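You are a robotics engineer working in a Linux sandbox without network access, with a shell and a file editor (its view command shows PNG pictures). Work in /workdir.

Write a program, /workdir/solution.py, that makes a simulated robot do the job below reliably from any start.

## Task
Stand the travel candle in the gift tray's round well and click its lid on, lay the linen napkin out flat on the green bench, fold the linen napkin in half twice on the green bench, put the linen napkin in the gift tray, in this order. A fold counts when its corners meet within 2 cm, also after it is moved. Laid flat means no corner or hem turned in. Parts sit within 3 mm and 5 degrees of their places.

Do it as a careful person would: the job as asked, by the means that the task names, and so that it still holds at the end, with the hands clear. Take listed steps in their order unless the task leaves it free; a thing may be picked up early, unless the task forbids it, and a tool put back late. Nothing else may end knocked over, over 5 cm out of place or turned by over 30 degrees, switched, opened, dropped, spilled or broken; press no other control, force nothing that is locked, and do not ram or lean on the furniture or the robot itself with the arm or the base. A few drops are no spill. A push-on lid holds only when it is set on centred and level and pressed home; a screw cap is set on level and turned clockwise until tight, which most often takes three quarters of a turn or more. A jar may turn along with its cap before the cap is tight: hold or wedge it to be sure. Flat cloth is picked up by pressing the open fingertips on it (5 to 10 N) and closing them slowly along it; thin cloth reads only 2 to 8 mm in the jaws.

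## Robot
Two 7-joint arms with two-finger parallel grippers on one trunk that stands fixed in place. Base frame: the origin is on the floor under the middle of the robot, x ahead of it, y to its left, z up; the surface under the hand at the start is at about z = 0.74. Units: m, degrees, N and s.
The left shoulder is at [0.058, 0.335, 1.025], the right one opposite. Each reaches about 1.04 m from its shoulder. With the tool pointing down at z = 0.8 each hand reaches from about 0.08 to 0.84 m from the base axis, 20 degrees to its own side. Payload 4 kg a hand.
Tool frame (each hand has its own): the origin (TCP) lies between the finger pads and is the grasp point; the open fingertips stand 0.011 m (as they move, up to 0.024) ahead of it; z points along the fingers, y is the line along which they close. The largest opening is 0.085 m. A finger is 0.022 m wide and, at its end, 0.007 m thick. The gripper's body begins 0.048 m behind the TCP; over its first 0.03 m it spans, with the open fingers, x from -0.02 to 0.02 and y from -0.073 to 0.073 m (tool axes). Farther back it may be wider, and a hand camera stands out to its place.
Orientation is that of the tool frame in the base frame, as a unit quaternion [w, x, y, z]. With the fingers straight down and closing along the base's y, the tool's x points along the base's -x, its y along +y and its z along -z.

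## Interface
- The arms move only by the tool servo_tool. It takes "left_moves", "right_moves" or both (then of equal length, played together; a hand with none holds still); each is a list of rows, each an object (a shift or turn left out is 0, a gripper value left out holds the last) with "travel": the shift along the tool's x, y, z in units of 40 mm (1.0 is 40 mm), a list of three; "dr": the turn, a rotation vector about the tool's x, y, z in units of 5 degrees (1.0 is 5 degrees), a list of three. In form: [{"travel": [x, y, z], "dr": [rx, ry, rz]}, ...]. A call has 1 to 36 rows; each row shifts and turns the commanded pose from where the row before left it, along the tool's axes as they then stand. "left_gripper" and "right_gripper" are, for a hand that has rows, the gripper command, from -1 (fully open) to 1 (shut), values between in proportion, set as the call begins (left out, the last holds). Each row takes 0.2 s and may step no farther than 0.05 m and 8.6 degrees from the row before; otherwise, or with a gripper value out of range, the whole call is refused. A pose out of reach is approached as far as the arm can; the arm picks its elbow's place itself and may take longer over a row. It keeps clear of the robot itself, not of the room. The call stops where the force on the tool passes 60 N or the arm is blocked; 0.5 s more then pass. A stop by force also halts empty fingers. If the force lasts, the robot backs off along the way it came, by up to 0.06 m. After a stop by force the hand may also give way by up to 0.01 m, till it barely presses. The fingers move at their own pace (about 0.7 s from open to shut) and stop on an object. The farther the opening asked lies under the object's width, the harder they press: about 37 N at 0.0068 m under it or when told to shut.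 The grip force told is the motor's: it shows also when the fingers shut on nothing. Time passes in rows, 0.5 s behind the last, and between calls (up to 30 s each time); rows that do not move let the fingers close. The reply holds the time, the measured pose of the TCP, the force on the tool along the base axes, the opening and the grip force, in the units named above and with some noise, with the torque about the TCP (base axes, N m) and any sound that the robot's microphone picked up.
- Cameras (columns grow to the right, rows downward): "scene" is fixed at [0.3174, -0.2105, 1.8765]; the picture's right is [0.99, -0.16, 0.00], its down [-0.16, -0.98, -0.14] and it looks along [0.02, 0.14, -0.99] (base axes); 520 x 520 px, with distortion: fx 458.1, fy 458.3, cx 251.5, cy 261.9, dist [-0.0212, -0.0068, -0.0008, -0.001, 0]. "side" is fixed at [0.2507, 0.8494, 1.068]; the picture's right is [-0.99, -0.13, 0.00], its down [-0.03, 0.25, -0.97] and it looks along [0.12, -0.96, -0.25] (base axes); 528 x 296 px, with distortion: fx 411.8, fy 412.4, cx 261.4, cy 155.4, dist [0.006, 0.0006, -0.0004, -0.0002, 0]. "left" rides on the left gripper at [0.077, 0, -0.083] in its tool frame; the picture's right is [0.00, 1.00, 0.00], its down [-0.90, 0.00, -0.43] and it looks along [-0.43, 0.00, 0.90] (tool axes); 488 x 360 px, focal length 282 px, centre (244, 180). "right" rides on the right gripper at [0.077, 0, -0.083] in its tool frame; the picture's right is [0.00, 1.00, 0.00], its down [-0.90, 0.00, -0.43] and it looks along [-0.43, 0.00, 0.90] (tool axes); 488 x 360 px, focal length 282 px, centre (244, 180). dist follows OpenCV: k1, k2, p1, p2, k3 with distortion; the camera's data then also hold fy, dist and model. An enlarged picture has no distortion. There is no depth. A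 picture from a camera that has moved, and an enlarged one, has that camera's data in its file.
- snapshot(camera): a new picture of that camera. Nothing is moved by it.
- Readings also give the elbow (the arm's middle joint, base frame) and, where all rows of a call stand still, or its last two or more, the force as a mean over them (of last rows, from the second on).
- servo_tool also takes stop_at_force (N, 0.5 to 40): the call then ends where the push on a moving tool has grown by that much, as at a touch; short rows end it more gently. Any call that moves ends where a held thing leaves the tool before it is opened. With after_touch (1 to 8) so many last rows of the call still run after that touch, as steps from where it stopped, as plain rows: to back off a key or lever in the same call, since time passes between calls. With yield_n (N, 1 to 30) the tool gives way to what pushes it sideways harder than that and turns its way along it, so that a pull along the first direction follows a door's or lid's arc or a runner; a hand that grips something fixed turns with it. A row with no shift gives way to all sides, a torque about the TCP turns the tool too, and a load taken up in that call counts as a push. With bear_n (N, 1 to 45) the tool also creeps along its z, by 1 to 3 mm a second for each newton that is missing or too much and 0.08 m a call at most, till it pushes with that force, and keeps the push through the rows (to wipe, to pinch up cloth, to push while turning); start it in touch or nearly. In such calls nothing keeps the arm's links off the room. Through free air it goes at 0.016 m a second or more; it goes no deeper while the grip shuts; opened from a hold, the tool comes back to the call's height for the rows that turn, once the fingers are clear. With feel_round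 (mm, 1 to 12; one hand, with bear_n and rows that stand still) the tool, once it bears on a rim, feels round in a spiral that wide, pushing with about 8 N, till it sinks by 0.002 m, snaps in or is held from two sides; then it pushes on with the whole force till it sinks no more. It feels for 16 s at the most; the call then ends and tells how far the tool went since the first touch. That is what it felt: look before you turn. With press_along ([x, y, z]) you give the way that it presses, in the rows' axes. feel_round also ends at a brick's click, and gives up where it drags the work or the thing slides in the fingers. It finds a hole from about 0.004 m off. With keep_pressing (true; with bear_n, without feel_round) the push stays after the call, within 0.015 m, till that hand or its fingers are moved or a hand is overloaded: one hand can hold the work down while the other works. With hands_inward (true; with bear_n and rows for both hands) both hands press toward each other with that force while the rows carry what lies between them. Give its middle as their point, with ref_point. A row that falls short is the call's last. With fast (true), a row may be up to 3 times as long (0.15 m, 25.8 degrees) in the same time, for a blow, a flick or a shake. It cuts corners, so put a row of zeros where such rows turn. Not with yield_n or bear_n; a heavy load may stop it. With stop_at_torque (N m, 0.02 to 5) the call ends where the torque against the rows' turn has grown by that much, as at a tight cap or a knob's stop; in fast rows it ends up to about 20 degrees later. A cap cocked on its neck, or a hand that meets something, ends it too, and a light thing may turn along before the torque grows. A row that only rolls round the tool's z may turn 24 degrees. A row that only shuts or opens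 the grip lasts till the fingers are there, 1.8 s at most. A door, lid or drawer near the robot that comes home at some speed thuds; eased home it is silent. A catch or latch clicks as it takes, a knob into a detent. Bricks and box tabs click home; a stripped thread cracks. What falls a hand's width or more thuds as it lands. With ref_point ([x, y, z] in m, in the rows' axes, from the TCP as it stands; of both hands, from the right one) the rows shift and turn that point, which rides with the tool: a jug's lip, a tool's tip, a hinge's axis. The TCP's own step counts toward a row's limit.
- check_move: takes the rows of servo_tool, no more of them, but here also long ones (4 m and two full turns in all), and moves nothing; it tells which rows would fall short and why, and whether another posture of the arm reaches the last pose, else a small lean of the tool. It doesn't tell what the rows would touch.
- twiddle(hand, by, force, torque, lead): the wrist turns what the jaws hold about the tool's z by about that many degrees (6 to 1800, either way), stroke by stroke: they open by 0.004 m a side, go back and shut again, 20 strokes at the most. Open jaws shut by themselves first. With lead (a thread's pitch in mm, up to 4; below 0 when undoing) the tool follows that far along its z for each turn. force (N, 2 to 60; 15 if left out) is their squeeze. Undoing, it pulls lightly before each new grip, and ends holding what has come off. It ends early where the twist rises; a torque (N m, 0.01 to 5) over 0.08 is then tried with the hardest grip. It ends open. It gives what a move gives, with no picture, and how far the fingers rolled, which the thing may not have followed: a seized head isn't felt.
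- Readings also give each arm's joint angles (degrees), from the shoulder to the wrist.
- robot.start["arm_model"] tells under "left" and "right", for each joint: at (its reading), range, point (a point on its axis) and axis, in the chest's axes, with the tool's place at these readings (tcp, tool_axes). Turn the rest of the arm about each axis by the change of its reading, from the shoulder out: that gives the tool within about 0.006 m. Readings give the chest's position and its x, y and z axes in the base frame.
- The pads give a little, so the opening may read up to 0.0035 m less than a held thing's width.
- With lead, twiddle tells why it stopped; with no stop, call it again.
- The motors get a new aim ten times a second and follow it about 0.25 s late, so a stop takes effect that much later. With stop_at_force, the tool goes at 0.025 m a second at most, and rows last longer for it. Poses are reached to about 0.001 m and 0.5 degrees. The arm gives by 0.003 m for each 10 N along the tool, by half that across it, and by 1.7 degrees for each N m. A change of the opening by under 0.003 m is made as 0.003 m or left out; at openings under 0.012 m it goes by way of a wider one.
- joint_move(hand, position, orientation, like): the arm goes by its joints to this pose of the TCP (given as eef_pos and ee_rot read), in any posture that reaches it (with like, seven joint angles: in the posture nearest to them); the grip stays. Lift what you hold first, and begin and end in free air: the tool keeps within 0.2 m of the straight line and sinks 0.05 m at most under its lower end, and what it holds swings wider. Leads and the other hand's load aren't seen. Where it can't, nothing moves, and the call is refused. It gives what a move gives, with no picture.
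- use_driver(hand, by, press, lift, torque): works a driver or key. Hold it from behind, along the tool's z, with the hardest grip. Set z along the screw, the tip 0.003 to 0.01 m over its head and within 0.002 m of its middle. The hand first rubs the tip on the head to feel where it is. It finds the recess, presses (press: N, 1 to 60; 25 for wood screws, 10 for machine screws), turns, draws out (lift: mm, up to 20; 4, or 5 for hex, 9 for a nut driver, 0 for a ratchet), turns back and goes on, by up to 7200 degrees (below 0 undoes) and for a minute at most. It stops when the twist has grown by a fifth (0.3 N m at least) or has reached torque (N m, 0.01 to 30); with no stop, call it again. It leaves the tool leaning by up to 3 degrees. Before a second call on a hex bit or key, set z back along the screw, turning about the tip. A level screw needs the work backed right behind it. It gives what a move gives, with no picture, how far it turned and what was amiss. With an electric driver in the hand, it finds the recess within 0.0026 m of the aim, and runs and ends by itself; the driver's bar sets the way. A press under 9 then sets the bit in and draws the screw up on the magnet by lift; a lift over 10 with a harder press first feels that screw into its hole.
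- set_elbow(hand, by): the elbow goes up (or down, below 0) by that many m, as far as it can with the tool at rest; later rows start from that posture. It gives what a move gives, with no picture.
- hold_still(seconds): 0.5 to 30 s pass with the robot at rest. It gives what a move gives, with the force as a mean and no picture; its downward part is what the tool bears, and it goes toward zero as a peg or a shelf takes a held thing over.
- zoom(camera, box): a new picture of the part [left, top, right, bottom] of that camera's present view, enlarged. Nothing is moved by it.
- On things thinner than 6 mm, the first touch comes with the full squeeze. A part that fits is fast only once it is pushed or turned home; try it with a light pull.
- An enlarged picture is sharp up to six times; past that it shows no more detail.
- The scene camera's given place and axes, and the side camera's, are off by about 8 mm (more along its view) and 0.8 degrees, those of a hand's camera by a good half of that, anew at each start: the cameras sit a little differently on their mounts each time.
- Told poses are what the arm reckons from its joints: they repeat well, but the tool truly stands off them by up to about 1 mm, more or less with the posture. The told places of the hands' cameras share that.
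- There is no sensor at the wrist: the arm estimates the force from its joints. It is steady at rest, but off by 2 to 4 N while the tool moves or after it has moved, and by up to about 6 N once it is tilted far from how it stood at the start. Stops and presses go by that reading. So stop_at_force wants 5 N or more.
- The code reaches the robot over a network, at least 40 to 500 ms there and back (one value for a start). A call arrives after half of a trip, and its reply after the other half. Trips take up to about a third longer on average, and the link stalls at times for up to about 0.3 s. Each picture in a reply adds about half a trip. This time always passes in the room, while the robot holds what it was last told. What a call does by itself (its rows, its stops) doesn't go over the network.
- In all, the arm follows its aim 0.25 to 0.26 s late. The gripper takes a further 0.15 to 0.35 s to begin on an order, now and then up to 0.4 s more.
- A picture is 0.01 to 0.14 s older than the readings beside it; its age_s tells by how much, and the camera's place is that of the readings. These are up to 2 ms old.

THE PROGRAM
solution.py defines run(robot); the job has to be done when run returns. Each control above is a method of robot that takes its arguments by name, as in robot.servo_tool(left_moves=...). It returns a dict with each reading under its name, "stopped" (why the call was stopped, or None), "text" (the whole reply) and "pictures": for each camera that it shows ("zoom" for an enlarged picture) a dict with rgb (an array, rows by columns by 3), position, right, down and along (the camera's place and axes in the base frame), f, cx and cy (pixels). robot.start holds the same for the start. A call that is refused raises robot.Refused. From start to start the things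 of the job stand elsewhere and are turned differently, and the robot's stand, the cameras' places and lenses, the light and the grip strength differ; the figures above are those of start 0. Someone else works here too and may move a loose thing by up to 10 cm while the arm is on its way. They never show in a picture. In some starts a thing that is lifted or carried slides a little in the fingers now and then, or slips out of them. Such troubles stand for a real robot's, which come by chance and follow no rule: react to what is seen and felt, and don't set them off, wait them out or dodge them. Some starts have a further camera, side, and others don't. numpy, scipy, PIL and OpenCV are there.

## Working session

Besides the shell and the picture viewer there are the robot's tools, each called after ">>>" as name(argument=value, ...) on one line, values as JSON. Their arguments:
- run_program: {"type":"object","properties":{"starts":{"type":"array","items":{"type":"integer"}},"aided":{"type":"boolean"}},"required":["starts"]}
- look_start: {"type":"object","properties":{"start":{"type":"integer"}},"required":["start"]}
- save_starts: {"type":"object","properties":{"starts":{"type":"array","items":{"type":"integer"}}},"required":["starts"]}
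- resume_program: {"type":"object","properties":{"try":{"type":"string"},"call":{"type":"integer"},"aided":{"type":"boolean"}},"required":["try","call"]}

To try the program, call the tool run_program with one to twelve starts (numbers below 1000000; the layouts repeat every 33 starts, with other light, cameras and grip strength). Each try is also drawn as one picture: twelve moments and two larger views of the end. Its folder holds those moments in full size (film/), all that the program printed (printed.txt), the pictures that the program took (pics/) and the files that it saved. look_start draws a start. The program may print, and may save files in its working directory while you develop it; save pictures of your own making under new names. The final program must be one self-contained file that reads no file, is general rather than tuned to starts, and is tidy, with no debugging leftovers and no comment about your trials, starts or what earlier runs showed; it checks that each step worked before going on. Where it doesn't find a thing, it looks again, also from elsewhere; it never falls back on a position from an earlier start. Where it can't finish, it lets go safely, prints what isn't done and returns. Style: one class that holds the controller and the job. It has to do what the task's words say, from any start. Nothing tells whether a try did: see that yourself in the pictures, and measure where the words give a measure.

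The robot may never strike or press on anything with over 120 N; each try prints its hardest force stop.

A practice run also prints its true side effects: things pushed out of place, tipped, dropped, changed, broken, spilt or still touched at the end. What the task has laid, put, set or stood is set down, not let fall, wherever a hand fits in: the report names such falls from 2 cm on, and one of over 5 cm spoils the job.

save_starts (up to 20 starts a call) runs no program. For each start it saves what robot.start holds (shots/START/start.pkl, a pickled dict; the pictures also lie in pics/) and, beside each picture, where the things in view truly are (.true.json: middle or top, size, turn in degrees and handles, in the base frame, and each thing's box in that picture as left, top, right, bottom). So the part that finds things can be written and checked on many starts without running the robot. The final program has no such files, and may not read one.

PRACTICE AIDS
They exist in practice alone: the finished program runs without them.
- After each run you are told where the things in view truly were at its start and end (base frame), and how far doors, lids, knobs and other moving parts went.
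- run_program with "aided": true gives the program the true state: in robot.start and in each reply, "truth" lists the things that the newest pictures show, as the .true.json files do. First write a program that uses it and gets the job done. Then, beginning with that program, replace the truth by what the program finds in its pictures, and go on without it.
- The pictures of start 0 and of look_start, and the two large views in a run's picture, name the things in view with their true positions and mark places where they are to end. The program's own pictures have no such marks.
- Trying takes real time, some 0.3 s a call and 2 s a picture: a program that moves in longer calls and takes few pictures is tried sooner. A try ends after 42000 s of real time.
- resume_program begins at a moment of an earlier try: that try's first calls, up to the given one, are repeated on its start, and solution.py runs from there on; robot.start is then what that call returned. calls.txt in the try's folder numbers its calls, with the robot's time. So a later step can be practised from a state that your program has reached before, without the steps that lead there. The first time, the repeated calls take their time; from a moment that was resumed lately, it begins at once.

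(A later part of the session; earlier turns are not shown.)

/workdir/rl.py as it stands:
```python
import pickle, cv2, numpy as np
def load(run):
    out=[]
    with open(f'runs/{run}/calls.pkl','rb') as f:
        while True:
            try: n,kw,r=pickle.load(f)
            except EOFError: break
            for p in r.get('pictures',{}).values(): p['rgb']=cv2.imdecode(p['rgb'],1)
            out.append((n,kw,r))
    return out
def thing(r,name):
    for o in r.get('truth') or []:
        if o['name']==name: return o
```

```bash
cd /workdir; cat src/e_job.py; cat src/x_cloth4.py; cat src/dev.py
```

```text
    # ------------------------------------------------------------------- handling the cloth

    def tips(self, hand):
        """The middle of the fingertips, with its height counted from the bench."""
        p = self.at(hand)
        return p[:3] + axes(p)[:, 2] * tip_ahead(self.width(hand)) - [0, 0, BENCH]

    def has_cloth(self, hand):
        return 0.0005 < self.width(hand) < 0.02

    def park(self, hand):
        self.go({hand: pose((0.36, SIDE[hand] * 0.42), 1.0, SIDE[hand] * 200)})

    def off_tray(self, points):
        """How far points of the bench lie from the tray."""
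        local = (points[..., :2] - self.tray) @ np.array([self.tray_axis, turned(self.tray_axis, 90)]).T
        return (np.abs(local) - TRAY_SIZE / 2).max(-1)

    def workplace(self):
        """The middle of the place for the spread napkin: beside the tray, where both hands reach."""
        return np.array([max(self.front + 0.2, 0.525), max(self.tray[1] + TRAY_SIZE[1] / 2 + 0.225, 0.0)])

    def see_napkin(self):
        """The napkin on the bench, seen from two sides."""
        def find(views, middle, span, cell):
            points = grid_around(middle, span, cell, BENCH + 0.002)
            return find_napkin(views, points, self.off_tray(points) > 0.012)

        for _ in range(5):
            middle = self.napkin
            both = {h: reaching(h, middle + [0, SIDE[h] * 0.15], 1.06, SIDE[h] * 265) for h in HANDS}
            if length(middle - SHOULDER['right'][:2]) < 0.78 and middle[1] < 0.22 and self.try_go(both, WIDEST):
                views = [self.look(hand) for hand in HANDS]
            else:
                views = []
                self.park('right')
                for aside in (0.1, -0.1):
                    self.go({'left': reaching('left', middle + [-0.03, aside], 1.07, 180, lean=(10, 0))}, WIDEST)
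                    views.append(self.look('left'))
            note('SEE')
            found = find(views, middle, 0.4, 0.0015) or self.survey(lambda view: find([view], view['at'], 0.6, CELL))
            if found is None:
                break
            self.napkin = frame(found['outline']).mean(0)
            if length(self.napkin - middle) < (0.15 if found['whole'] else 0.03):
                return found
        raise RuntimeError('the napkin is not found')

    def pinch(self, grips, opening=PINCH, force=8):
        """Pinches up the cloth from each hand's pose, and tells whether every hand has it; else lets it go."""
        if self.try_go({hand: shifted(p, z=0.04) for hand, p in grips.items()}, opening):
            self.move({hand: shifted(p, z=0.006) for hand, p in grips.items()}, 0.02)
            self.move(grips, 0.006)
            self.hold(grips, 6, bear_n=force)
            self.hold(grips, 2, bear_n=force, width=0)
            if all(self.has_cloth(hand) for hand in grips):
                return True
        note('EMPTY')
        self.release(grips, opening)
        return False

    def release(self, hands, opening=PINCH):
        self.hold(hands, width=opening)
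        self.move({hand: lifted(hand, self.at(hand)) for hand in hands})

    def stance(self, hands):
        """How the cloth is held: x, y and height of the middle between the hands, the heading of the line from
        the right hand to the left (a single hand's yaw), and half their distance."""
        first, last = self.tips(hands[0]), self.tips(hands[-1])
        angle = 90 + wrap(heading(first - last) - 90) if len(hands) > 1 else self.at(hands[0])[3]
        return np.array([*(first + last) / 2, angle, length((first - last)[:2]) / 2])

    def sweep(self, hands, stances, step=0.03, **options):
        """Takes the hands that hold the cloth through the stances, and tells whether they all still have it."""
        stances = [self.stance(hands), *map(np.array, stances)]
        steps = np.vstack([np.linspace(a, b, 7)[1:] for a, b in zip(stances, stances[1:])])
        paths = {}
        for hand in hands:
            side, yaw = SIDE[hand], self.at(hand)[3]
            yaws = side * np.clip(side * (yaw + steps[:, 3] - stances[0][3]), min(side * yaw, 50), max(side * yaw, 290))
            splays = np.interp(steps[:, 4], [0.065, 0.1], [7, 0]) * (len(hands) - 1)
            paths[hand] = [touching(hand, s[:2] + side * s[4] * toward(s[3]), yaw, s[2], -side * splay * toward(s[3]))
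                           for s, yaw, splay in zip(steps, yaws, splays)]
        self.move(paths, step, **options)
        return all(self.has_cloth(hand) for hand in hands)

    # ------------------------------------------------------------------ spreading the napkin

    def pinches(self, hand, outline, point, angle, opening):
        """The ways to pinch near a point of the outline, as (cost, pose); angle is the yaw that suits best."""
        ways = []
        for turn in np.arange(0, 180, 22.5):
            spot, off = pinch_spot(outline, point, toward(angle + turn + 90), opening)
            for yaw in angle + turn + np.arange(-540, 361, 180):
                p = pinching(hand, spot, yaw, opening)
                later = SIDE[hand] * (yaw + 90 - angle)
                if 30 < SIDE[hand] * yaw < 295 and length(p[4:]) < 45 and self.off_tray(spot) > opening / 2 + 0.02:
                    ways.append((off + 0.025 * abs(math.sin(math.radians(turn))) + length(p[4:]) / 2500
                                 + max(abs(later - 170) - 120, 0) / 2000, p))
        return ways

    def choose_grips(self, napkin, opening, missed):
        """The poses for the next pinch, and the two corners if it takes a whole hem; the near one if turned."""
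        outline = napkin['outline']
        trailing = np.zeros(len(outline)) if self.laid is None else (outline[:, 0] * self.laid).max() - outline[:, 0] * self.laid
        pairs = [(score - 0.5 * sum(length(v['at'] - m) < 0.06 for v in (a, b) for m in missed), a, b)
                 for score, a, b in ranked_pairs(napkin, trailing)]
        pairs = sorted(pairs, key=lambda pair: -pair[0])[:10]
        best, choice = pairs[0][0] - 2.2 if pairs else 0, None
        for score, a, b in pairs:
            for ends in ((a, b), (b, a)):
                angle = 90 + wrap(heading(ends[0]['at'] - ends[1]['at']) - 90)
                merit = score - (abs(angle - 90) / 170) ** 2
                if abs(angle - 90) > 105 or merit - 0.7 < best:
                    continue
                ways = [[(cost, p, arm_balls(h, p)) for cost, p in self.pinches(h, outline, v['at'], angle, opening)]
                        for h, v in zip(HANDS, ends)]
                for (cost, p, balls), (other_cost, q, others) in itertools.product(*ways):
                    worth = merit - 10 * (cost + other_cost)
                    if worth > best and length((p - q)[:2]) > 0.145 and gap(balls, others) > 0.012:
                        hem = min(a['square'], b['square']) > 0.3 and length(a['at'] - b['at']) > 0.26
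                        best, choice = worth, ({'left': p, 'right': q}, (-1 if ends[0] is a else 1) if hem else 0)
        note('CHOICE', pairs[0][0] if pairs else 0, best, choice and choice[1])
        if choice:
            return choice
        single = [(cost - 0.05 * v['square'] + 0.05 * sum(length(v['at'] - m) < 0.06 for m in missed), hand, p)
                  for v in vertices(outline) for hand in HANDS
                  for cost, p in self.pinches(hand, outline, v['at'], 90, opening)]
        if not single:
            raise RuntimeError('the napkin lies out of reach')
        _, hand, p = min(single, key=lambda way: way[0])
        return {hand: p}, 0

    def trail_out(self, hands, hem):
        """Lifts the pinched napkin, stretches it between the hands and lays it down by drawing it along x.

        hem is the way (+1 or -1) in which a held hem lies from the rest of the napkin, and 0 for any other hold.
        """
        (x, y), now = self.workplace(), self.stance(hands)
        angle, half = 90 if len(hands) > 1 else now[3], max(now[4] - 0.006, 0)
        height = 0.33 if hem else 0.42
        near = max(x - 0.26, 0.28)
        if not self.sweep(hands, [(*now[:2], 0.16, now[3], half), (x + 0.04 if hem < 0 else near, y, height, angle, half)], 0.04):
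            return False
        if len(hands) > 1:
            now = self.stance(hands)
            if not self.sweep(hands, [(*now[:4], 0.24)], 0.002 if hem else 0.003, stop_at_force=5):
                return False
            half = self.stance(hands)[4] - 0.003
            note('half', half)
        y += max(half - 0.165, 0)
        way = -1 if hem < 0 and 0.125 < half < 0.175 else 1
        neat = hem and 0.125 < half < 0.175
        end = x + 0.12 * way if neat else x + (0.2 if len(hands) > 1 else 0.25)
        start = end + 0.39 if way < 0 else near
        if abs(self.stance(hands)[0] - start) > 0.02 and not self.sweep(hands, [(start, y, height + 0.01, angle, half)], 0.035):
            return False
        if not self.sweep(hands, [(end - 0.02 * way, y, 0.03, angle, half), (end + 0.01 * way, y, 0.02, angle, half)]):
            return False
        truth(self)
        self.sweep(hands, [(end, y, 0.002 if neat else 0.012, angle, half)], 0.006)
        if neat:
            self.hold(hands, 4, bear_n=6)
            self.move({h: shifted(self.at(h), (0.018 * way, 0)) for h in hands}, rows=4, bear_n=6, width=PINCH)
        self.release(hands)
        self.napkin, self.laid = np.array([x, y]), way
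        return True

    def spread_napkin(self):
        """Works the napkin open till it lies as a square, and gives that square's corners."""
        missed = []
        for _ in range(25):
            napkin = self.see_napkin()
            box = frame(napkin['outline'])
            short, long = sides(box)
            note('STATE', short, long, hollow(napkin['outline']))
            if NAPKIN_SIDE[0] < short and long < short + 0.011 and hollow(napkin['outline']) < 0.016:
                return box
            if self.now['time_s'] > LIMIT:
                break
            opening = PINCH + 0.008 * min(len(missed), 2)
            grips, hem = self.choose_grips(napkin, opening, missed)
            for hand in set(HANDS) - set(grips):
                self.park(hand)
            if not self.pinch(grips, opening):
                missed += [p[:2] for p in grips.values()]
                continue
            missed, hands = [], list(grips)
            while hands and not self.trail_out(hands, hem if len(hands) > 1 else 0):
                note('LOST')
                for hand in [h for h in hands if not self.has_cloth(h)]:
                    hands.remove(hand)
                    self.release([hand])
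                    self.park(hand)
        raise RuntimeError('the napkin does not come to lie flat')

    # --------------------------------------------------------------- folding and packing it

    def lay_down(self, hands, end, way, angle, drop, floor):
        """Lifts what the hands hold till it hangs free, and lays it down along the way, with the hands at end."""
        now = self.stance(hands)
        half, height, start = max(now[4] - 0.002, 0), drop + floor + 0.015, end - 1.3 * drop * way
        up = self.sweep(hands, [(*now[:2], height, now[3], half)], 0.025)
        truth(self, hands)
        return (up and self.sweep(hands, [(*start, height, angle, half)], 0.025) and self.hold(hands, 3) is None
                and self.sweep(hands, [(*(end - 0.015 * way), floor + 0.012, angle, half), (*end, floor, angle, half)], 0.02))

    def yaw_for(self, hand, angle, turn):
        """The yaw, angle or its opposite, that leaves the wrist room for a turn."""
        return min(angle + np.arange(-540, 541, 180), key=lambda yaw: abs(SIDE[hand] * (yaw + turn / 2) - 170))

    def fold(self, ends, angle, way, size, floor, force=8):
        """Pinches the napkin at the ends of its middle line, so that both halves hang together, and lays it down."""
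        across = heading(ends[0] - ends[1])
        close = length(ends[0] - ends[1]) < 0.22
        grips = {}
        for hand, end in zip(HANDS, ends):
            inward = -SIDE[hand] * toward(across)
            yaw = across + (180 if hand == 'left' else -360) if close else self.yaw_for(hand, across, angle - across)
            grips[hand] = pinching(hand, end + (0.008 if close else 0.012) * inward, yaw, PINCH, 7 * close * inward)
        if not self.pinch(grips, force=force):
            return False
        self.napkin = self.workplace() + [0.015, 0]
        done = self.lay_down(HANDS, self.napkin + (size / 4 - 0.022) * way, way, angle, size / 2, floor)
        truth(self, HANDS)
        self.release(HANDS)
        return done


LIMIT = 620


def truth(job, hands=()):
    if len(hands):
        job.look(hands[-1])
    else:
        job.robot.snapshot(camera='scene')


def gaps(robot):
    t = robot.thing('linen napkin')
    if not t: return None
    c = np.array(t['own_corners'])
    return np.round([length(c[i] - c[j]) for i, j in itertools.combinations(range(4), 2)], 3), t['lies_open'], t['top_z']


def run(robot):
    job = GiftPacker(robot)
    job.calibrate()
    note('mount', job.mount, 'front', job.front)
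    job.locate_tray()
    job.stand_candle()
    job.close_candle()
    robot.parts = False
    seed = int(robot.start['left_eef_pos'][0] * 1e4 + robot.start['right_eef_pos'][1] * 1e4)
    two, along = seed % 3 != 0, seed // 3 % 2 == 0
    note('VARIANT two', two, 'along', along, 'tray', job.tray, job.tray_axis)
    job.napkin = job.workplace() + [0.1, 0.3]

    def state(tag):
        outline = job.see_napkin()['outline']
        note(tag, sides(frame(outline)), hollow(outline), gaps(robot))
        return frame(outline)

    while True:
        box = job.spread_napkin()
        size = sides(box).mean()
        note('FLAT', size, gaps(robot))
        job.laid = None
        job.fold([box[[0, 3]].mean(0), box[[1, 2]].mean(0)], 25 if two else 90, toward(-65) if two else toward(0), size, 0.004)
        box = state('FOLD1')
        if not (abs(sides(box)[0] - size / 2) < 0.025 and abs(sides(box)[1] - size) < 0.03):
            continue
        k = int(length(box[0] - box[1]) < length(box[1] - box[2]))
        ends = sorted([box[[k, k + 1]].mean(0), box[[k + 2, (k + 3) % 4]].mean(0)], key=lambda p: -p[1])
        if two:
            way = toward(0)
            job.fold(ends, 90, way, size, 0.008)
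        else:
            job.park('left')
            way = toward(-90)
            yaw = job.yaw_for('right', heading(ends[0] - ends[1]), 0)
            if job.pinch({'right': pinching('right', box.mean(0), yaw, PINCH)}):
                job.napkin = job.workplace()
                job.lay_down(['right'], job.napkin + (size / 4 - 0.022) * way, way, -180, size / 2, 0.008)
                truth(job, ['right'])
                job.release(['right'])
        box = state('FOLD2')
        if np.abs(sides(box) - size / 2).max() < 0.035:
            break
    edges = (box + np.roll(box, 1, 0)) / 2
    edge = edges[np.argmax(edges @ way)]
    out = unit(edge - box.mean(0))
    job.park('left')
    lay = turned(job.tray_axis, 90)
    lay = lay if lay[1] < 0 else -lay
    turn = wrap(heading(lay) - heading(out))
    yaw = job.yaw_for('right', heading(out) + (0 if along else 90), turn)
    inset = 0.012 if along else 0.037
    if not job.pinch({'right': pinching('right', edge - inset * out, yaw, PINCH)}):
        return
    middle = job.tray + COMPARTMENT_OFFSET * job.tray_axis
    end = middle + (size / 4 - inset - (0 if along else 0.008)) * lay
    now = job.stance(['right'])
    job.sweep(['right'], [(*now[:2], 0.2, now[3], 0)], 0.025)
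    truth(job, ['right']); robot.snapshot(camera='scene')
    if 'side' in robot.start['pictures']: robot.snapshot(camera='side')
    job.sweep(['right'], [(*(end - 0.21 * lay), 0.2, yaw + turn, 0)], 0.025)
    job.hold(['right'], 3)
    job.sweep(['right'], [(*end, 0.03, yaw + turn, 0)], 0.02)
    job.sweep(['right'], [(*(end - (0 if along else 0.008) * lay), 0.014, yaw + turn, 0)], 0.006)
    job.hold(['right'], 4, bear_n=5)
    job.hold(['right'], 3, bear_n=5, width=PINCH)
    job.release(['right'])
    job.go({'right': reaching('right', middle - [0.03, 0], 1.0, -180, lean=(10, 0))}, WIDEST)
    job.look('right')
    note('DONE', gaps(robot))


# ---------------------------------------------------------------- development wrapper
import pickle as _pickle, time as _time, traceback as _tb, builtins as _bi


class _Logged:
    def __init__(self, robot):
        self._r, self.start, self.Refused, self.n = robot, robot.start, robot.Refused, 0
        self.log = open('log.txt', 'w', buffering=1)
        self.dump = open('calls.pkl', 'wb')
        self.truth = robot.start.get('truth')
        self._save('start', {}, robot.start)

    def _save(self, name, kw, r):
        r = dict(r)
        r['pictures'] = {c: dict(p, rgb=cv2.imencode('.png', p['rgb'])[1]) for c, p in r.get('pictures', {}).items()}
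        _pickle.dump((name, kw, r), self.dump); self.dump.flush()

    def __getattr__(self, name):
        def call(**kw):
            t = _time.time()
            r = getattr(self._r, name)(**kw)
            self.n += 1
            self._save(name, kw, r)
            if r.get('truth') and r.get('pictures'): self.truth = r['truth']
            args = {k: (len(v) if k.endswith('moves') else np.round(v, 3).tolist() if not isinstance(v, (str, bool)) else v) for k, v in kw.items()}
            s = f'#{self.n} {name} {args} real {_time.time() - t:.0f}'
            if 'time_s' in r:
                s += f" t={r['time_s']}"
                for h in ('left', 'right'):
                    if h + '_moves' in kw or kw.get('hand') == h:
                        s += f" | {h[0]} {r[h + '_eef_pos']} F{r[h + '_wrist_force']} w{r[h + '_width']} g{r[h + '_grasp_force']}"
                extra = [l for l in r['text'].split('\n') if not l.startswith(('time_s', 'left_', 'right_', 'chest', 'left joints', 'right joints'))]
                if extra: s += ' || ' + ' / '.join(extra)
            elif name == 'check_move':
                s += ' ' + r['text']
            elif r.get('truth'):
                for o in r['truth']:
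                    if o['name'] == 'linen napkin': s += f" nap {o['own_corners']} open {o['lies_open']} top {o['top_z']}"
                    elif o['name'].startswith('travel') and getattr(self, 'parts', True): s += f" {o['name'][-3:]} {o['centre']} tilt {o['tilt']}"
            self.log.write(s + '\n')
            return r
        return call

    def thing(self, name):
        for o in self.truth or []:
            if o['name'] == name: return o


_LOG = []


def note(*a):
    s = ' '.join(str(np.round(x, 4).tolist()) if isinstance(x, (np.ndarray, np.floating, float)) else str(x) for x in a)
    if _LOG: _LOG[0].write('    ' + s + '\n')
    else: _bi.print('    ' + s)


_run = run


def run(robot):
    r = _Logged(robot)
    _LOG[:] = [r.log]
    try:
        _run(r)
    except Exception:
        note(_tb.format_exc())
        print(_tb.format_exc()[-400:])
```

```bash
cd /workdir; cat src/b_see.py; cat sm.sh lg.sh cl.sh; cat st.py; cat fake.py; cat /tmp/h.py
```

```text
# ------------------------------------------------------------------------ pictures and masks

def blur(image, sigma):
    return cv2.GaussianBlur(np.asarray(image, np.float32), (0, 0), sigma)


def disc(radius):
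    return cv2.getStructuringElement(cv2.MORPH_ELLIPSE, (2 * int(radius) + 1,) * 2)


def shrink(mask, radius):
    return cv2.erode(mask.astype(np.uint8), disc(radius)) > 0


def grow(mask, radius):
    return cv2.dilate(mask.astype(np.uint8), disc(radius)) > 0


def depth(mask):
    """How many cells deep each cell lies in the mask."""
    return cv2.distanceTransform(mask.astype(np.uint8), cv2.DIST_L2, 5)


def blobs(mask):
    """The mask's connected parts, the largest first."""
    _, labels, stats, _ = cv2.connectedComponentsWithStats(mask.astype(np.uint8))
    return [labels == k + 1 for k in np.argsort(-stats[1:, cv2.CC_STAT_AREA])[:12]]


def make_view(picture, hand, mat=None):
    """A hand camera's picture with its geometry, and its colours relative to the bench's green mat."""
    told = np.array([picture['right'], picture['down'], picture['along']], float)
    view = {'hand': hand, 'told': (np.array(picture['position'], float), told), 'f': picture['f'],
            'centre': np.array([picture['cx'], picture['cy']]) - 0.5}
    soft = np.log(blur(picture['rgb'], 0.8) + 4)
    v, u = (np.indices(soft.shape[:2]) - view['centre'][::-1, None, None]) / view['f']
    view['clear'] = (v < 0.10) | (np.abs(u) < 0.25)
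    if mat is None:
        green = (soft[..., 0] < soft[..., 1] - 0.1) & (soft[..., 2] < soft[..., 1] + 0.1) & (soft[..., 1] > 3.5)
        mat = np.median(soft[green & view['clear']], 0)
    log = soft - mat
    view.update(mat=mat, log=log, warm=log[..., 0] - log[..., 1], blue=log[..., 2] - log[..., 1])
    return remount(view, np.zeros(6))


def remount(view, error):
    """The view with its camera shifted and turned by error, in the camera's own axes."""
    at, told = view['told']
    return dict(view, at=at + error[:3] @ told, axes=Rotation.from_rotvec(error[3:]).as_matrix() @ told)


def project(view, points):
    """Pixel coordinates of base-frame points."""
    d = (np.asarray(points, float) - view['at']) @ view['axes'].T
    return d[..., :2] / np.maximum(d[..., 2:], 1e-6) * view['f'] + view['centre']


def rays(view, pixels):
    """Base-frame directions through pixels."""
    d = (np.asarray(pixels, float) - view['centre']) / view['f']
    return np.concatenate([d, np.ones_like(d[..., :1])], -1) @ view['axes']


def on_plane(view, pixels, z):
    d = rays(view, pixels)
    return view['at'] + d * ((z - view['at'][2]) / d[..., 2:])


def sample(view, image, points):
    """The image's values at base-frame points, zero outside it."""
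    uv = np.clip(project(view, points), -9, 9999).astype(np.float32)
    count = uv[..., 0].size
    rows = np.resize(uv.reshape(-1, 2), (-(-count // 512) * 512, 2)).reshape(-1, 512, 2)
    values = cv2.remap(np.asarray(image, np.float32), rows, None, cv2.INTER_LINEAR)
    return values.reshape(-1, *image.shape[2:])[:count].reshape(uv.shape[:-1] + image.shape[2:])


# ------------------------------------------------------------------------ camera calibration

def mat_texture(view, points):
    """The mat's mottling seen from above, and where the view shows it."""
    bare = view['clear'] & (np.abs(view['warm']) < 0.22) & (np.abs(view['blue']) < 0.2) & (view['log'][..., 1] > -0.6)
    bare &= rays(view, np.indices(bare.shape)[::-1].transpose(1, 2, 0))[..., 2] < -0.55
    seen = shrink(grow(sample(view, bare, points) > 0.5, 3), 8)
    grey = sample(view, view['log'].mean(2), points) * seen
    band = blur(grey, 1.0) / (blur(seen, 1.0) + 1e-3) - blur(grey, 5) / (blur(seen, 5) + 1e-3)
    return (np.clip(band, -0.06, 0.06) * seen).astype(np.float32), seen


def mat_matches(views, points, reach, half=20):
    """Pixel pairs that show the same patch of the mat in two views."""
    maps = [mat_texture(v, points) for v in views]
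    cell, wide, found = points[1, 0, 0] - points[0, 0, 0], half + reach, []
    for a, b in itertools.combinations(range(len(views)), 2):
        both = cv2.blur((maps[a][1] & maps[b][1]).astype(np.float32), (2 * half + 1,) * 2)
        here, there = [], []
        for i, j in itertools.product(*(range(wide, n - wide, half) for n in both.shape)):
            if both[i, j] < 0.85:
                continue
            area = maps[b][0][i - wide:i + wide + 1, j - wide:j + wide + 1]
            patch = maps[a][0][i - half:i + half + 1, j - half:j + half + 1]
            score = cv2.matchTemplate(area, patch, cv2.TM_CCOEFF_NORMED)
            p, q = np.unravel_index(score.argmax(), score.shape)
            if score[p, q] > 0.5 and 0 < min(p, q) and max(p, q) < 2 * reach:
                low, high = score[[p - 1, p], [q, q - 1]], score[[p + 1, p], [q, q + 1]]
                shift = np.array([p, q]) - reach + (low - high) / (2 * (low + high) - 4 * score[p, q] - 1e-9)
                here.append(points[i, j])
                there.append(points[i, j] + np.append(shift * cell, 0))
        if here:
            found.append((a, b, project(views[a], here), project(views[b], there)))
    return found


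def mount_errors(views):
    """How each hand's camera sits off its told place, from overlapping views of the mat."""
    spots = np.array([v['at'][:2] for v in views])
    points = grid(spots.min(0) - 0.25, spots.max(0) + 0.25, 0.0015, BENCH)
    spread, errors = np.tile([0.004] * 3 + [0.008] * 3, 2), np.zeros(12)

    def mounted(e):
        return [remount(v, (e * spread).reshape(2, 6)[HANDS.index(v['hand'])]) for v in views]

    def misfit(e, matches):
        m = mounted(e)
        gaps = [on_plane(m[a], p, BENCH) - on_plane(m[b], q, BENCH) for a, b, p, q in matches]
        return np.concatenate([g[:, :2].ravel() / 0.0006 for g in gaps] + [e])

    for reach in (14, 4):
        matches = mat_matches(mounted(errors), points, reach)
        for scale in (8, 1):
            errors = least_squares(misfit, errors, args=(matches,), loss='cauchy', f_scale=scale).x
    return dict(zip(HANDS, (errors * spread).reshape(2, 6)))


# ------------------------------------------------------------ finding tray, candle and lid

def bench_map(views, points):
    """Which of the points are bare mat in some view, and which lie on the bench but are covered in all."""
    bare, seen = np.zeros((2,) + points.shape[:2], bool)
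    for view in views:
        green = (view['warm'] < 0.2) & (np.abs(view['blue']) < 0.22) & (view['log'][..., 1] > -1.1)
        shown, green = np.moveaxis(sample(view, np.dstack([view['clear'], green]), points), -1, 0)
        seen |= shown > 0.99
        bare |= (shown > 0.99) & (green > 0.5)
    bare = shrink(grow(bare, 2), 2)
    bench = np.zeros(bare.shape, np.uint8)
    wide = [m for m in blobs(shrink(bare, 4)) if m.sum() > 2000]
    if wide:
        cv2.fillConvexPoly(bench, cv2.convexHull(cv2.findNonZero(np.any(wide, 0).astype(np.uint8))), 1)
    bench = grow(bench, 4)
    return bare & bench, seen & ~bare & bench


def outline_score(view, kind, centres, gap):
    """How well the edge of a round thing shows, were the middle of its top at each of the centres."""
    shape = ROUND[kind]
    out = np.array([np.append(toward(a), 0) for a in np.arange(0, 360, 7.5)])
    far = (out * (centres.reshape(-1, 3).mean(0) + shape['radius'] * out - view['at'])).sum(1) > 0
    edge = shape['radius'] * out - np.outer(far, [0, 0, shape['far_drop']])
    image = np.dstack([view['blue'] if kind == 'candle' else view['log'], np.ones(view['blue'].shape)])
    inner, outer = (sample(view, image, centres[..., None, :] + edge + s * gap * out) for s in (-1, 1))
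    step = (inner - outer)[..., :-1]
    step = {'candle': step[..., 0], 'well': -step.mean(-1), 'lid': np.linalg.norm(step, axis=-1)}[kind]
    return (np.tanh(step / shape['contrast']) * (inner[..., -1] * outer[..., -1] > 0.99)).mean(-1)


def fit_round(view, kind, guess, reach, ways=((1, 0, 0), (0, 1, 0))):
    """The middle of a round thing's top, sought along two ways from the guess, and how well it shows."""
    centre = np.array(guess, float)
    for span, cell, gap in ((reach, 0.001, 0.0016), (0.0016, 0.0002, 0.0008)):
        centres = centre + grid_around((0, 0), span, cell, 0)[..., :2] @ np.asarray(ways, float)
        score = outline_score(view, kind, centres, gap)
        centre = centres[np.unravel_index(score.argmax(), score.shape)]
    return centre, float(outline_score(view, kind, centre, 0.0016))


def has_colour(view, kind):
    """The pixels that have the pink of the wax or the gold, or glare, of the lid."""
    if kind == 'candle':
        return (view['warm'] > 0.42) & (view['blue'] > 0.16)
    light = view['log'][..., 1]
    return (view['warm'] > 0.22) & (view['blue'] < np.interp(light, [0.5, 0.8], [-0.2, -0.1])) | (light > 0.8)


def spot_round(view, kind, guess, reach):
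    """The middle of the top of the candle, lid or well near the guess, or None."""
    top, score = fit_round(view, kind, guess, reach)
    top[:2] -= ROUND[kind]['bias'] * unit((top - view['at'])[:2])
    if kind == 'well':
        return top if score > 0.3 else None
    patch = grid_around((0, 0), 0.03, 0.001, 0)
    radius, colour = np.linalg.norm(patch, axis=-1), sample(view, has_colour(view, kind), top + patch)
    alone = kind == 'lid' or colour[radius > 0.027].mean() < 0.12
    return top if score > 0.3 and colour[radius < 0.017].mean() > 0.85 and alone else None


def find_round(view, kind):
    """The middle of the top of the candle or the lid where it stands on the bench, or None."""
    points = grid_around(view['at'], 0.5, CELL, BENCH + ROUND[kind]['height'])
    deep = depth(bench_map([view], points)[1] & (sample(view, has_colour(view, kind), points) > 0.5)) * CELL
    peaks = (deep > 0.014) & (deep < 0.034) & (deep >= cv2.dilate(deep, disc(15)))
    tops = [spot_round(view, kind, points[blob].mean(0), 0.008) for blob in blobs(grow(peaks, 2))]
    return max((t for t in tops if t is not None), key=lambda t: outline_score(view, kind, t, 0.0016), default=None)


def find_tray(view):
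    """The middle of the wood that shows on the bench and, if that is the whole tray, its long axis."""
    points = grid_around(view['at'], 0.6, CELL, TRAY_TOP)
    covered = bench_map([view], points)[1]
    wood = sample(view, (view['warm'] > 0.25) & (view['blue'] < -0.06), points) > 0.5
    for blob in blobs(shrink(covered, 5)):
        if (blob & wood).sum() > max(0.6 * blob.sum(), 0.004 / CELL ** 2):
            box = cv2.minAreaRect((points[grow(blob, 5)][:, :2] * 1000).astype(np.float32))
            corners = cv2.boxPoints(box).astype(float) / 1000
            short, long = sorted(np.diff(corners[:3], axis=0), key=length)
            whole = np.abs([length(long), length(short)] - TRAY_SIZE).max() < 0.025
            return corners.mean(0), unit(long) if whole else None
    return None, None


#!/bin/bash
# sm.sh runs... : stage summary
for r in "$@"; do echo "== $r"; sed -n '/VARIANT/,$p' /workdir/runs/$r/log.txt | awk '/^#/{n=$1} /^    (VARIANT|EMPTY|STATE|half|CHOICE|LOST|FLAT|FOLD|DONE|MISS|TRAY|FIX|Runtime)/{sub(/^ +/,""); printf "%s %s; ", ($1=="STATE"||$1~/FOLD/)?n:"", substr($0,1,130)}' | sed -e 's/\(0\.[0-9][0-9][0-9]\)[0-9]*/\1/g; s/STATE //g; s/array//g; s/CHOICE [^ ]* [^ ]*/C/g; s/ 0\././g; s/  */ /g; s/ tray [^;]*//'; echo; done
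#!/bin/bash
# lg.sh run from to : compact log
sed -e 's/ nap \[\[.*top [0-9.]*//' -e 's/servo_tool //' -e "s/'//g" -e 's/_moves//g' -e 's/the force on the tool changed by as much as was asked.*/FORCE/' /workdir/runs/$1/log.txt | awk -v a=${2:-0} -v b=${3:-9999} '/^#/{n=substr($1,2)+0} n>=a && n<=b' | cut -c1-${4:-210}
#!/bin/bash
# cl.sh run [width]: compact log of the cloth part
sed -n '/VARIANT/,$p' /workdir/runs/$1/log.txt | sed -e 's/servo_tool //' -e "s/'//g" -e 's/_moves//g' -e 's/_gripper/G/g' -e 's/the force on the tool changed by as much as was asked.*/FORCE/' -e 's/snapshot {camera: \(.\)[a-z]*} real/snap \1/' -e 's/orientation: [^]]*], like: [^]]*]//' -e '/^#[0-9]* snap [lr]/s/ nap.*//' -e 's/left/L/g; s/right/R/g; s/, /,/g' | grep -v '^  File\|^    [~^]\|^    _run\|^    job\|^    self\|^    raise' | cut -c1-${2:-230}
from cv import *
# st.py cols width runs... : all napkin looks of the runs
def groups(run,C):
    out=[]
    for word in ('SEE','TAIL'):
        for n in mark(run,word):
            ks=[k for k in range(n,max(n-6,0),-1) if C[k][0]=='snapshot' and C[k][1]['camera'] in HANDS][:2 if word=='SEE' else 1]
            out.append(ks[::-1])
    return sorted(out)
if __name__=='__main__':
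    items=[]
    for a in sys.argv[3:]:
        run,_,sl=a.partition(':'); C=load(run); G=groups(run,C)
        if sl: G=eval('G['+sl.replace('-',':',1).replace('m','-')+']')
        items+=[draw(run,C,g) for g in G]
    sheet(items,int(sys.argv[1]),int(sys.argv[2]))
# dry run: replays a recorded run's pictures with a perfect robot, to catch coding errors
import sys,pickle,numpy as np
from rl import *
from scipy.spatial.transform import Rotation
src=open('solution.py').read(); G={}; exec(src,G)
class Fake:
    Refused=type('Refused',(Exception,),{})
    def __init__(s,start): s.start=start; s.r=dict(start); s.r['pictures']={}; s.r['stopped']=None; s.r['text']=''
    def _fix(s,h):
        p=np.array(s.r[h+'_eef_pos']); q=s.r[h+'_ee_rot']; R=Rotation.from_quat(q[1:]+q[:1]).as_matrix()
        sd=G['SIDE'][h]; yaw=G['heading'](-R[:2,0]); az=G['heading'](p-G['SHOULDER'][h])
        s.r[h+'_joint angles']=[0]*6+[G['wrap'](sd*(az-yaw)+180)]
    def servo_tool(s,**k):
        s.r=dict(s.r)
        for h in ('left','right'):
            if h+'_moves' in k:
                p=np.array(s.r[h+'_eef_pos']); q=s.r[h+'_ee_rot']; R=Rotation.from_quat(q[1:]+q[:1])
                rows=k[h+'_moves']; assert len(rows)<=36
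                for m in rows[:len(rows)//3+1 if 'stop_at_force' in k else 99]:
                    assert np.linalg.norm(m['travel'])*.04<=.05*(3 if k.get('fast') else 1) and np.linalg.norm(m['dr'])*5<=8.6*(3 if k.get('fast') else 1),m
                    p=p+R.apply(np.array(m['travel'])*.04); R=R*Rotation.from_rotvec(np.array(m['dr'])*5,degrees=True)
                x,y,z,w=R.as_quat(); s.r[h+'_eef_pos']=p.tolist(); s.r[h+'_ee_rot']=[w,x,y,z]; s._fix(h)
                if h+'_gripper' in k: s.r[h+'_width']=max(0.002,(1-k[h+'_gripper'])/2*.085)
        return s.r
    def joint_move(s,hand,position,orientation,like):
        s.r=dict(s.r); s.r[hand+'_eef_pos']=position; s.r[hand+'_ee_rot']=list(orientation); s._fix(hand); return s.r
    def snapshot(s,camera): return s.r
import sys; sys.path.insert(0,'/workdir')
from cv import *
from st import groups
from fake import G,Fake,load
J=G['GiftPacker']
def outl(run,i):
    C=load(run); g=groups(run,C)[i]; v=views_of(run,C,g); return napkin_of(run,C,g,v,np.array(thing(C[g[0]][2],'linen napkin')['centre'][:2]))
def rect(c,a,b,t=0):
    pts=grid_around(c,.3,.0015,0); d=pts[...,:2]-c; o=trace((abs(d@toward(t))<a/2)&(abs(d@toward(t+90))<b/2),pts); return {'outline':o,'red':np.zeros(len(o),bool),'whole':True}
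base=[outl('008_start28',0),outl('009_start16',1),outl('009_start16',3),rect((.55,0),.32,.32)]
def cal(s): s.front=0.3; s.well=np.array([.4,-.4]); s.tray=s.well+[.111,0]; s.tray_axis=np.array([-1.,0])
J.calibrate=cal
for n in ('locate_tray','stand_candle','close_candle'): setattr(J,n,lambda s:None)
J.see_napkin=lambda s:seq.pop(0); J.look=lambda s,h:None
Fake.thing=lambda s,n:None
st=load('008_start2')[0][2]
for d in range(6):
    st=dict(st,left_eef_pos=[0.45+d*1e-4+1e-6,.2,1.0],right_eef_pos=[.45,-.2,1.0])
    seed=int(st['left_eef_pos'][0] * 1e4 + st['right_eef_pos'][1] * 1e4)
    seq=(base if d==0 else base[-1:])+[rect((.6,0),.32,.16,25 if seed%3 else 90),rect((.6,-.08),.16,.16)]
    G['_run'](Fake(st))
```

```bash
cd /workdir; ls runs runs/011 runs/011/* | head -80; cat /tmp/f2.py; cat lib.py | head -60
```

```text
runs:
003_start0
004_start0
004_start11
004_start12
004_start2
004_start3
004_start4
004_start8
004_start9
005_start1
005_start10
005_start15
005_start17
005_start2
005_start20
005_start21
005_start26
005_start40
005_start45
005_start49
005_start63
006_start1
006_start13
006_start14
006_start16
006_start19
006_start22
006_start23
006_start26
006_start28
006_start40
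006_start5
006_start6
007_start34
007_start35
007_start38
007_start39
007_start46
007_start47
007_start49
007_start52
007_start55
007_start56
007_start59
007_start61
008_start0
008_start10
008_start12
008_start13
008_start16
008_start2
008_start22
008_start24
008_start28
008_start30
008_start4
008_start6
009_start0
009_start10
009_start12
009_start14
009_start16
009_start2
009_start22
009_start24
009_start28
009_start30
009_start4
009_start6
010_start30
011_start0
011_start10
011_start12
011_start14
011_start16
011_start2
011_start22
011_start24
011_start28
import sys; sys.path.insert(0,'/workdir')
from cv import *
items=[]
for s in (0,10,4,12,24,28,30,14,22):
    run=f'011_start{s}'; C=load(run); a=mark(run,'FOLD1')[0]; b=mark(run,'FOLD2')[0]; f=mark(run,'FLAT')[0]
    for lo,hi,tag in ((f,a,'f1'),(a,b,'f2'),(b,len(C)-1,'tr')):
        if tag=='tr' and s not in (0,10,24): continue
        k=[k for k in range(lo,hi) if C[k][1].get('right_gripper')==1][0]
        hs=[h for h in HANDS if h+'_moves' in C[k][1]]
        print(s,tag,'dt',round(C[k][2]['time_s']-C[k-1][2]['time_s'],1),[(h[0],C[k-1][2][h+'_wrist_force'][2],C[k][2][h+'_wrist_force'][2],round(C[k-1][2][h+'_eef_pos'][2]*1e3-740,1),round(C[k][2][h+'_eef_pos'][2]*1e3-740,1),C[k][2][h+'_width']*1e3,C[k+1][2][h+'_width']*1e3,C[k+1][2][h+'_grasp_force']) for h in hs], thing(C[k+2][2],'linen napkin') and [round(c[2]*1e3-740) for c in thing(C[k+2][2],'linen napkin')['own_corners']])
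        if tag=='f2': items+=[(f'{s} {tag} {j}',pic(C,j)['rgb']) for j in range(k,hi-2) if C[j][0]=='snapshot'][:2]
        if tag=='tr': items+=[(f'{s} {tag} {j}',pic(C,j)['rgb']) for j in range(k,hi+1) if C[j][0]=='snapshot' and C[j][1]['camera']!='scene']
sheet(items,5,390)
import time,pickle,json,glob,sys,os
for f in ('a_head','b_see','c_cloth'):
    if os.path.exists(f'/workdir/src/{f}.py'): exec(open(f'/workdir/src/{f}.py').read())
from rl import *
np.set_printoptions(precision=3,suppress=True,linewidth=200)
def TT(s): return {o['name']:o for o in json.load(open(f'/workdir/shots/{s%33}/pics/000_scene.true.json'))['things'] if 'top' in o or o['name']!='gift tray'}ls: cannot access 'runs/011': No such file or directory
ls: cannot access 'runs/011/*': No such file or directory
```

```bash
cd /workdir; ls runs/011_start0 runs/011_start0/film; cat runs/011_start0/printed.txt | tail -30; ./sm.sh 011_start0 011_start10 011_start4 011_start24; cat cv.py rl.py
```

```text
runs/011_start0:
calls.pkl
calls.txt
film
film.png
log.txt
pics
printed.txt
solution.py

runs/011_start0/film:
00_0s.png
01_46s.png
02_76s.png
03_115s.png
04_143s.png
05_213s.png
06_265s.png
07_367s.png
08_421s.png
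09_565s.png
10_660s.png
11_743s.png
== 011_start0
 VARIANT two True along True; #110.139.212.064; C 0; half.090; #133.174.253.101; C 0; half.141; #152.290.302.078; C 0; half.111; #171.300.331.054; C -1; half.154; #192.327.333.025; C 1; half.163; #213.324.334.024; C -1; half.158; #235.323.334.022; C 1; half.158; #256.326.336.010; FLAT.331 (([0.32 ,.457,.333,.33 ,.462,.316]),.96,.754); #275 FOLD1 [0.170,.335].009 (([0.004,.334,.335,.336,.337,.004]),.51,.755); #295 FOLD2 [0.172,.174].015 (([0.004,.008,.017,.006,.017,.012]),.26,.758); DONE (([0.114,.11 ,.091,.028,.138,.116]),.26,.791); 
== 011_start10
 VARIANT two True along True; #141.134.219.071; C 0; half.107; #160.299.301.067; C -1; half.162; #181.331.334.012; FLAT.332 (([0.325,.458,.331,.321,.459,.32 ]),.95,.758); #200 FOLD1 [0.168,.334].013 (([0.035,.326,.324,.323,.322,.007]),.5,.757); #220 FOLD2 [0.170,.170].012 (([0.02 ,.009,.007,.023,.024,.011]),.25,.766); DONE (([0.131,.136,.053,.072,.144,.124]),.26,.792); 
== 011_start4
 VARIANT two True along False; #117.159.235.046; C 0; half.119; #136.257.266.043; C 0; half.112; #155.291.296.057; C -1; half.158; #176.326.334.023; C 1; half.159; #197.323.337.008; C -1; half.158; #219.318.337.019; C 1; half.156; #240.329.336.014; FLAT.332 (([0.324,.465,.334,.33 ,.463,.323]),.95,.757); #259 FOLD1 [0.169,.340].010 (([0.005,.337,.336,.335,.333,.002]),.51,.752); #279 FOLD2 [0.187,.204].032 (([0.074,.08 ,.026,.008,.091,.097]),.29,.772); #282.186.205.032; 
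== 011_start24
 VARIANT two True along True; #104.161.233.053; C 0; half.117; #123.249.282.074; C -1; half.135; #145.268.326.048; C 0; LOST; #167.176.370.074; C 0; half.168; #190.143.333.068; C 0; half.131; #208.295.341.085; C -1; half.157; #229.335.337.010; FLAT.336 (([0.33 ,.472,.325,.331,.458,.329]),.96,.748); #248 FOLD1 [0.170,.344].012 (([0.334,.344,.01 ,.012,.324,.334]),.51,.753); #268 FOLD2 [0.188,.198].034 (([0.015,.048,.07 ,.042,.068,.027]),.28,.77); DONE (([0.177,.259,.252,.122,.099,.033]),.24,.789); 
from lib import *
from mv import sheet,pic,mark
import ast
def mounts(run):
    t=open(f'/workdir/runs/{run}/log.txt').read()
    a=t.index('mount '); b=t.index('front',a)
    return eval(t[a+6:b],{'array':np.array})
def views_of(run,C,ks):
    M=mounts(run); mats={}
    for n,kw,r in C:
        if n=='snapshot' and kw['camera'] in HANDS and kw['camera'] not in mats: mats[kw['camera']]=make_view(r['pictures'][kw['camera']],kw['camera'])['mat']
    out=[]
    for k in ks:
        h=C[k][1]['camera']; p=pic(C,k); v=remount(make_view(p,h,mats[h]),M[h]); v['rgb']=p['rgb']; out.append(v)
    return out
def topview(views,mid,span=0.22,cell=0.001,z=0.742):
    pts=grid_around(mid,span,cell,z); acc=0;w=0
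    for v in views:
        d=pts-v['at']; wt=sample(v,v['clear'],pts)*(-d[...,2]/np.linalg.norm(d,axis=-1))**120+1e-30*sample(v,np.ones(v['clear'].shape),pts)
        acc=acc+sample(v,v['rgb'],pts)*wt[...,None]; w=w+wt
    im=(acc/(w[...,None]+1e-40))[::-1,::-1]; im=np.clip(im*200/np.percentile(im,99),0,255).astype(np.uint8).copy()
    return im,lambda p:(int(round((mid[1]+span-p[1])/cell)),int(round((mid[0]+span-p[0])/cell)))
def feet(im,px,at,R,op,h,ok=True):
    tip=at+R[:,2]*tip_ahead(op)
    for sg in (-1,1):
        c=tip+sg*R[:,1]*(op/2+0.0035)
        cv2.polylines(im,[np.array([px(c+a*0.011*R[:,0]+d*0.0035*R[:,1]) for a,d in ((1,1),(1,-1),(-1,-1),(-1,1))])],True,(255,0,0) if not ok else (255,255,0) if h=='left' else (0,255,0),2)
def napkin_of(run,C,ks,views,mid):
    pts=grid_around(mid,0.4,0.0015,0.742); free=np.ones(pts.shape[:2],bool)
    t=open(f'/workdir/runs/{run}/log.txt').read(); ls=[l for l in t.split('\n') if ' well ' in l and ' at ' in l]
    if ls:
        w=np.array(eval(ls[-1].split('well')[1])); free=(np.abs(pts[...,:2]-w-[0.111,0])-TRAY_SIZE/2).max(-1)>0.012
    return find_napkin(views,pts,free)
def draw(run,C,ks,span=0.22,cell=0.001,marks=True):
    views=views_of(run,C,ks); T=None
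    for k in ks:
        T=thing(C[k][2],'linen napkin') or T
    mid=np.array(T['centre'][:2]) if T else np.mean([on_plane(v,v['centre'],0.74)[:2] for v in views],0)
    f=napkin_of(run,C,ks,views,mid)
    if f: mid=(f['outline'].min(0)+f['outline'].max(0))/2
    im,px=topview(views,mid,span,cell); tag=''
    if f and marks:
        o,whole=f['outline'],f['whole']
        for p in o[::4]: cv2.circle(im,px(p),0,(0,255,255) if whole else (255,0,255),-1)
        for v in vertices(o): cv2.putText(im,f"{v['angle']:.0f}/{v['square']:.1f}"[:].replace('/0.','/.'),px(v['at']-0.015*v['inward']+[0,.02]),0,.35,(255,255,255),1)
        b=frame(o); tag=f' {length(b[1]-b[0]):.3f}x{length(b[2]-b[1]):.3f} h{hollow(o)*1000:.0f}'
        if callable(marks): tag+=marks(f,im,px)
        else:
            for k in range(ks[-1]+1,len(C)):
                n,kw,r=C[k]
                if n=='snapshot': break
                if any(kw.get(h+'_gripper')==1 for h in HANDS):
                    for h in HANDS:
                        if kw.get(h+'_gripper')==1:
                            b=C[k-1][2]; q=b[h+'_ee_rot']; R=Rotation.from_quat(q[1:]+q[:1]).as_matrix(); op=b[h+'_width']
                            feet(im,px,np.array(b[h+'_eef_pos']),R,op,h,r[h+'_width']>0.0005); tag+=f" {r[h+'_width']*1e3:.1f}"
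                    break
    if T:
        for i,c in enumerate(T['own_corners']): cv2.circle(im,px(c),3,(0,0,255),1); cv2.putText(im,str(i),(px(c)[0]+4,px(c)[1]+4),0,.4,(0,0,255),1)
    return (f'{run.split("start")[1]}#{ks[0]}'+tag,im)
if __name__=='__main__':
    items=[]
    for a in sys.argv[3:]:
        run,ks=a.split(':'); C=load(run)
        for g in ks.split('/'): items.append(draw(run,C,list(map(int,g.split(',')))))
    sheet(items,int(sys.argv[1]),int(sys.argv[2]))
import pickle, cv2, numpy as np
def load(run):
    out=[]
    with open(f'runs/{run}/calls.pkl','rb') as f:
        while True:
            try: n,kw,r=pickle.load(f)
            except EOFError: break
            for p in r.get('pictures',{}).values(): p['rgb']=cv2.imdecode(p['rgb'],1)
            out.append((n,kw,r))
    return out
def thing(r,name):
    for o in r.get('truth') or []:
        if o['name']==name: return o
```

```bash
cd /workdir; python /tmp/f2.py
```

```text
0 f1 dt 5.9 [('l', 8.5, 8.9, 22.6, 25.3, 2.0, 2.0, 14.0), ('r', 8.5, 7.2, 23.3, 25.6, 2.4, 2.4, 8.3)] [31, 31, 29, 31]
0 f2 dt 5.9 [('l', 8.1, 6.8, 23.8, 26.7, 3.2, 3.2, 36.6), ('r', 9.2, 7.6, 24.1, 26.8, 3.6, 3.2, 11.6)] [37, 33, 36, 36]
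0 tr dt 2.9 [('r', 7.7, 10.1, 25.5, 29.3, 6.0, 2.0, 9.5)] [70, 1, 1, 14]
10 f1 dt 6.1 [('l', 7.4, 8.0, 23.2, 25.7, 2.5, 2.5, 7.1), ('r', 9.4, 7.9, 22.5, 25.6, 2.5, 2.5, 5.3)] [30, 31, 33, 30]
10 f2 dt 2.9 [('l', 7.9, 8.3, 24.6, 27.4, 5.3, 4.7, 14.3), ('r', 7.9, 8.2, 23.8, 26.5, 3.5, 3.2, 23.1)] [32, 33, 42, 36]
10 tr dt 3.1 [('r', 8.1, 8.3, 24.6, 28.1, 2.7, 1.5, 24.1)] [1, 11, 77, 9]
4 f1 dt 5.8 [('l', 7.4, 7.7, 22.5, 25.3, 2.5, 2.5, 8.1), ('r', 8.6, 8.3, 23.3, 26.1, 2.5, 2.5, 5.2)] [31, 33, 29, 32]
4 f2 dt 5.8 [('l', 8.3, 8.6, 24.0, 26.8, 2.5, 2.5, 9.0), ('r', 8.8, 8.4, 24.7, 27.1, 2.9, 2.9, 31.6)] [36, 3, 1, 39]
12 f1 dt 3.1 [('l', 8.7, 8.3, 22.7, 25.4, 1.9, 1.9, 36.8), ('r', 7.6, 8.1, 22.8, 25.1, 1.9, 1.9, 25.1)] [30, 32, 32, 34]
12 f2 dt 5.9 [('l', 7.2, 8.1, 23.2, 25.9, 2.8, 2.5, 4.2), ('r', 7.2, 7.7, 23.9, 26.3, 2.8, 1.9, 5.6)] [39, 1, 1, 42]
24 f1 dt 6.1 [('l', 8.2, 8.9, 22.2, 24.8, 2.5, 2.5, 8.9), ('r', 7.9, 7.8, 22.7, 25.3, 2.5, 2.5, 5.9)] [32, 32, 34, 33]
24 f2 dt 6.1 [('l', 7.6, 8.4, 23.6, 26.2, 2.7, 2.0, 6.8), ('r', 8.6, 8.2, 23.6, 26.3, 4.0, 4.0, 7.9)] [39, 38, 1, 2]
24 tr dt 6.0 [('r', 8.1, 8.6, 24.1, 26.1, 2.7, 2.0, 27.9)] [74, 22, 1, 1]
28 f1 dt 5.9 [('l', 8.3, 8.3, 22.7, 25.3, 1.9, 1.9, 35.2), ('r', 8.4, 7.9, 22.4, 25.0, 1.9, 1.9, 13.6)] [33, 36, 33, 32]
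28 f2 dt 5.9 [('l', 9.3, 8.7, 23.6, 26.1, 1.9, 1.9, 11.2), ('r', 8.2, 8.1, 23.1, 25.8, 1.9, 1.9, 11.2)] [17, 1, 1, 57]
30 f1 dt 6.0 [('l', 7.4, 8.3, 22.7, 25.5, 1.9, 1.9, 10.1), ('r', 8.4, 7.0, 22.9, 25.6, 2.5, 2.5, 4.0)] [29, 56, 13, 35]
30 f2 dt 6.0 [('l', 7.4, 7.6, 23.5, 26.4, 1.9, 1.9, 8.0), ('r', 8.6, 8.2, 23.9, 26.8, 2.8, 2.8, 24.9)] [38, 45, 1, 1]
14 f1 dt 6.0 [('l', 7.6, 7.8, 23.1, 25.8, 1.9, 1.9, 10.9), ('r', 8.7, 8.6, 22.5, 25.1, 1.9, 1.9, 37.5)] [10, 32, 33, 44]
14 f2 dt 2.8 [('r', 8.2, 8.7, 22.9, 25.5, 1.9, 1.6, 34.2)] [27, 25, 3, 1]
22 f1 dt 5.8 [('l', 7.6, 8.0, 22.7, 25.3, 6.4, 1.7, 36.2), ('r', 7.8, 7.9, 22.7, 25.3, 2.5, 2.5, 5.7)] [32, 33, 26, 26]
22 f2 dt 5.8 [('r', 8.4, 7.5, 23.2, 25.6, 2.0, 2.0, 13.0)] [31, 8, 1, 34]
```

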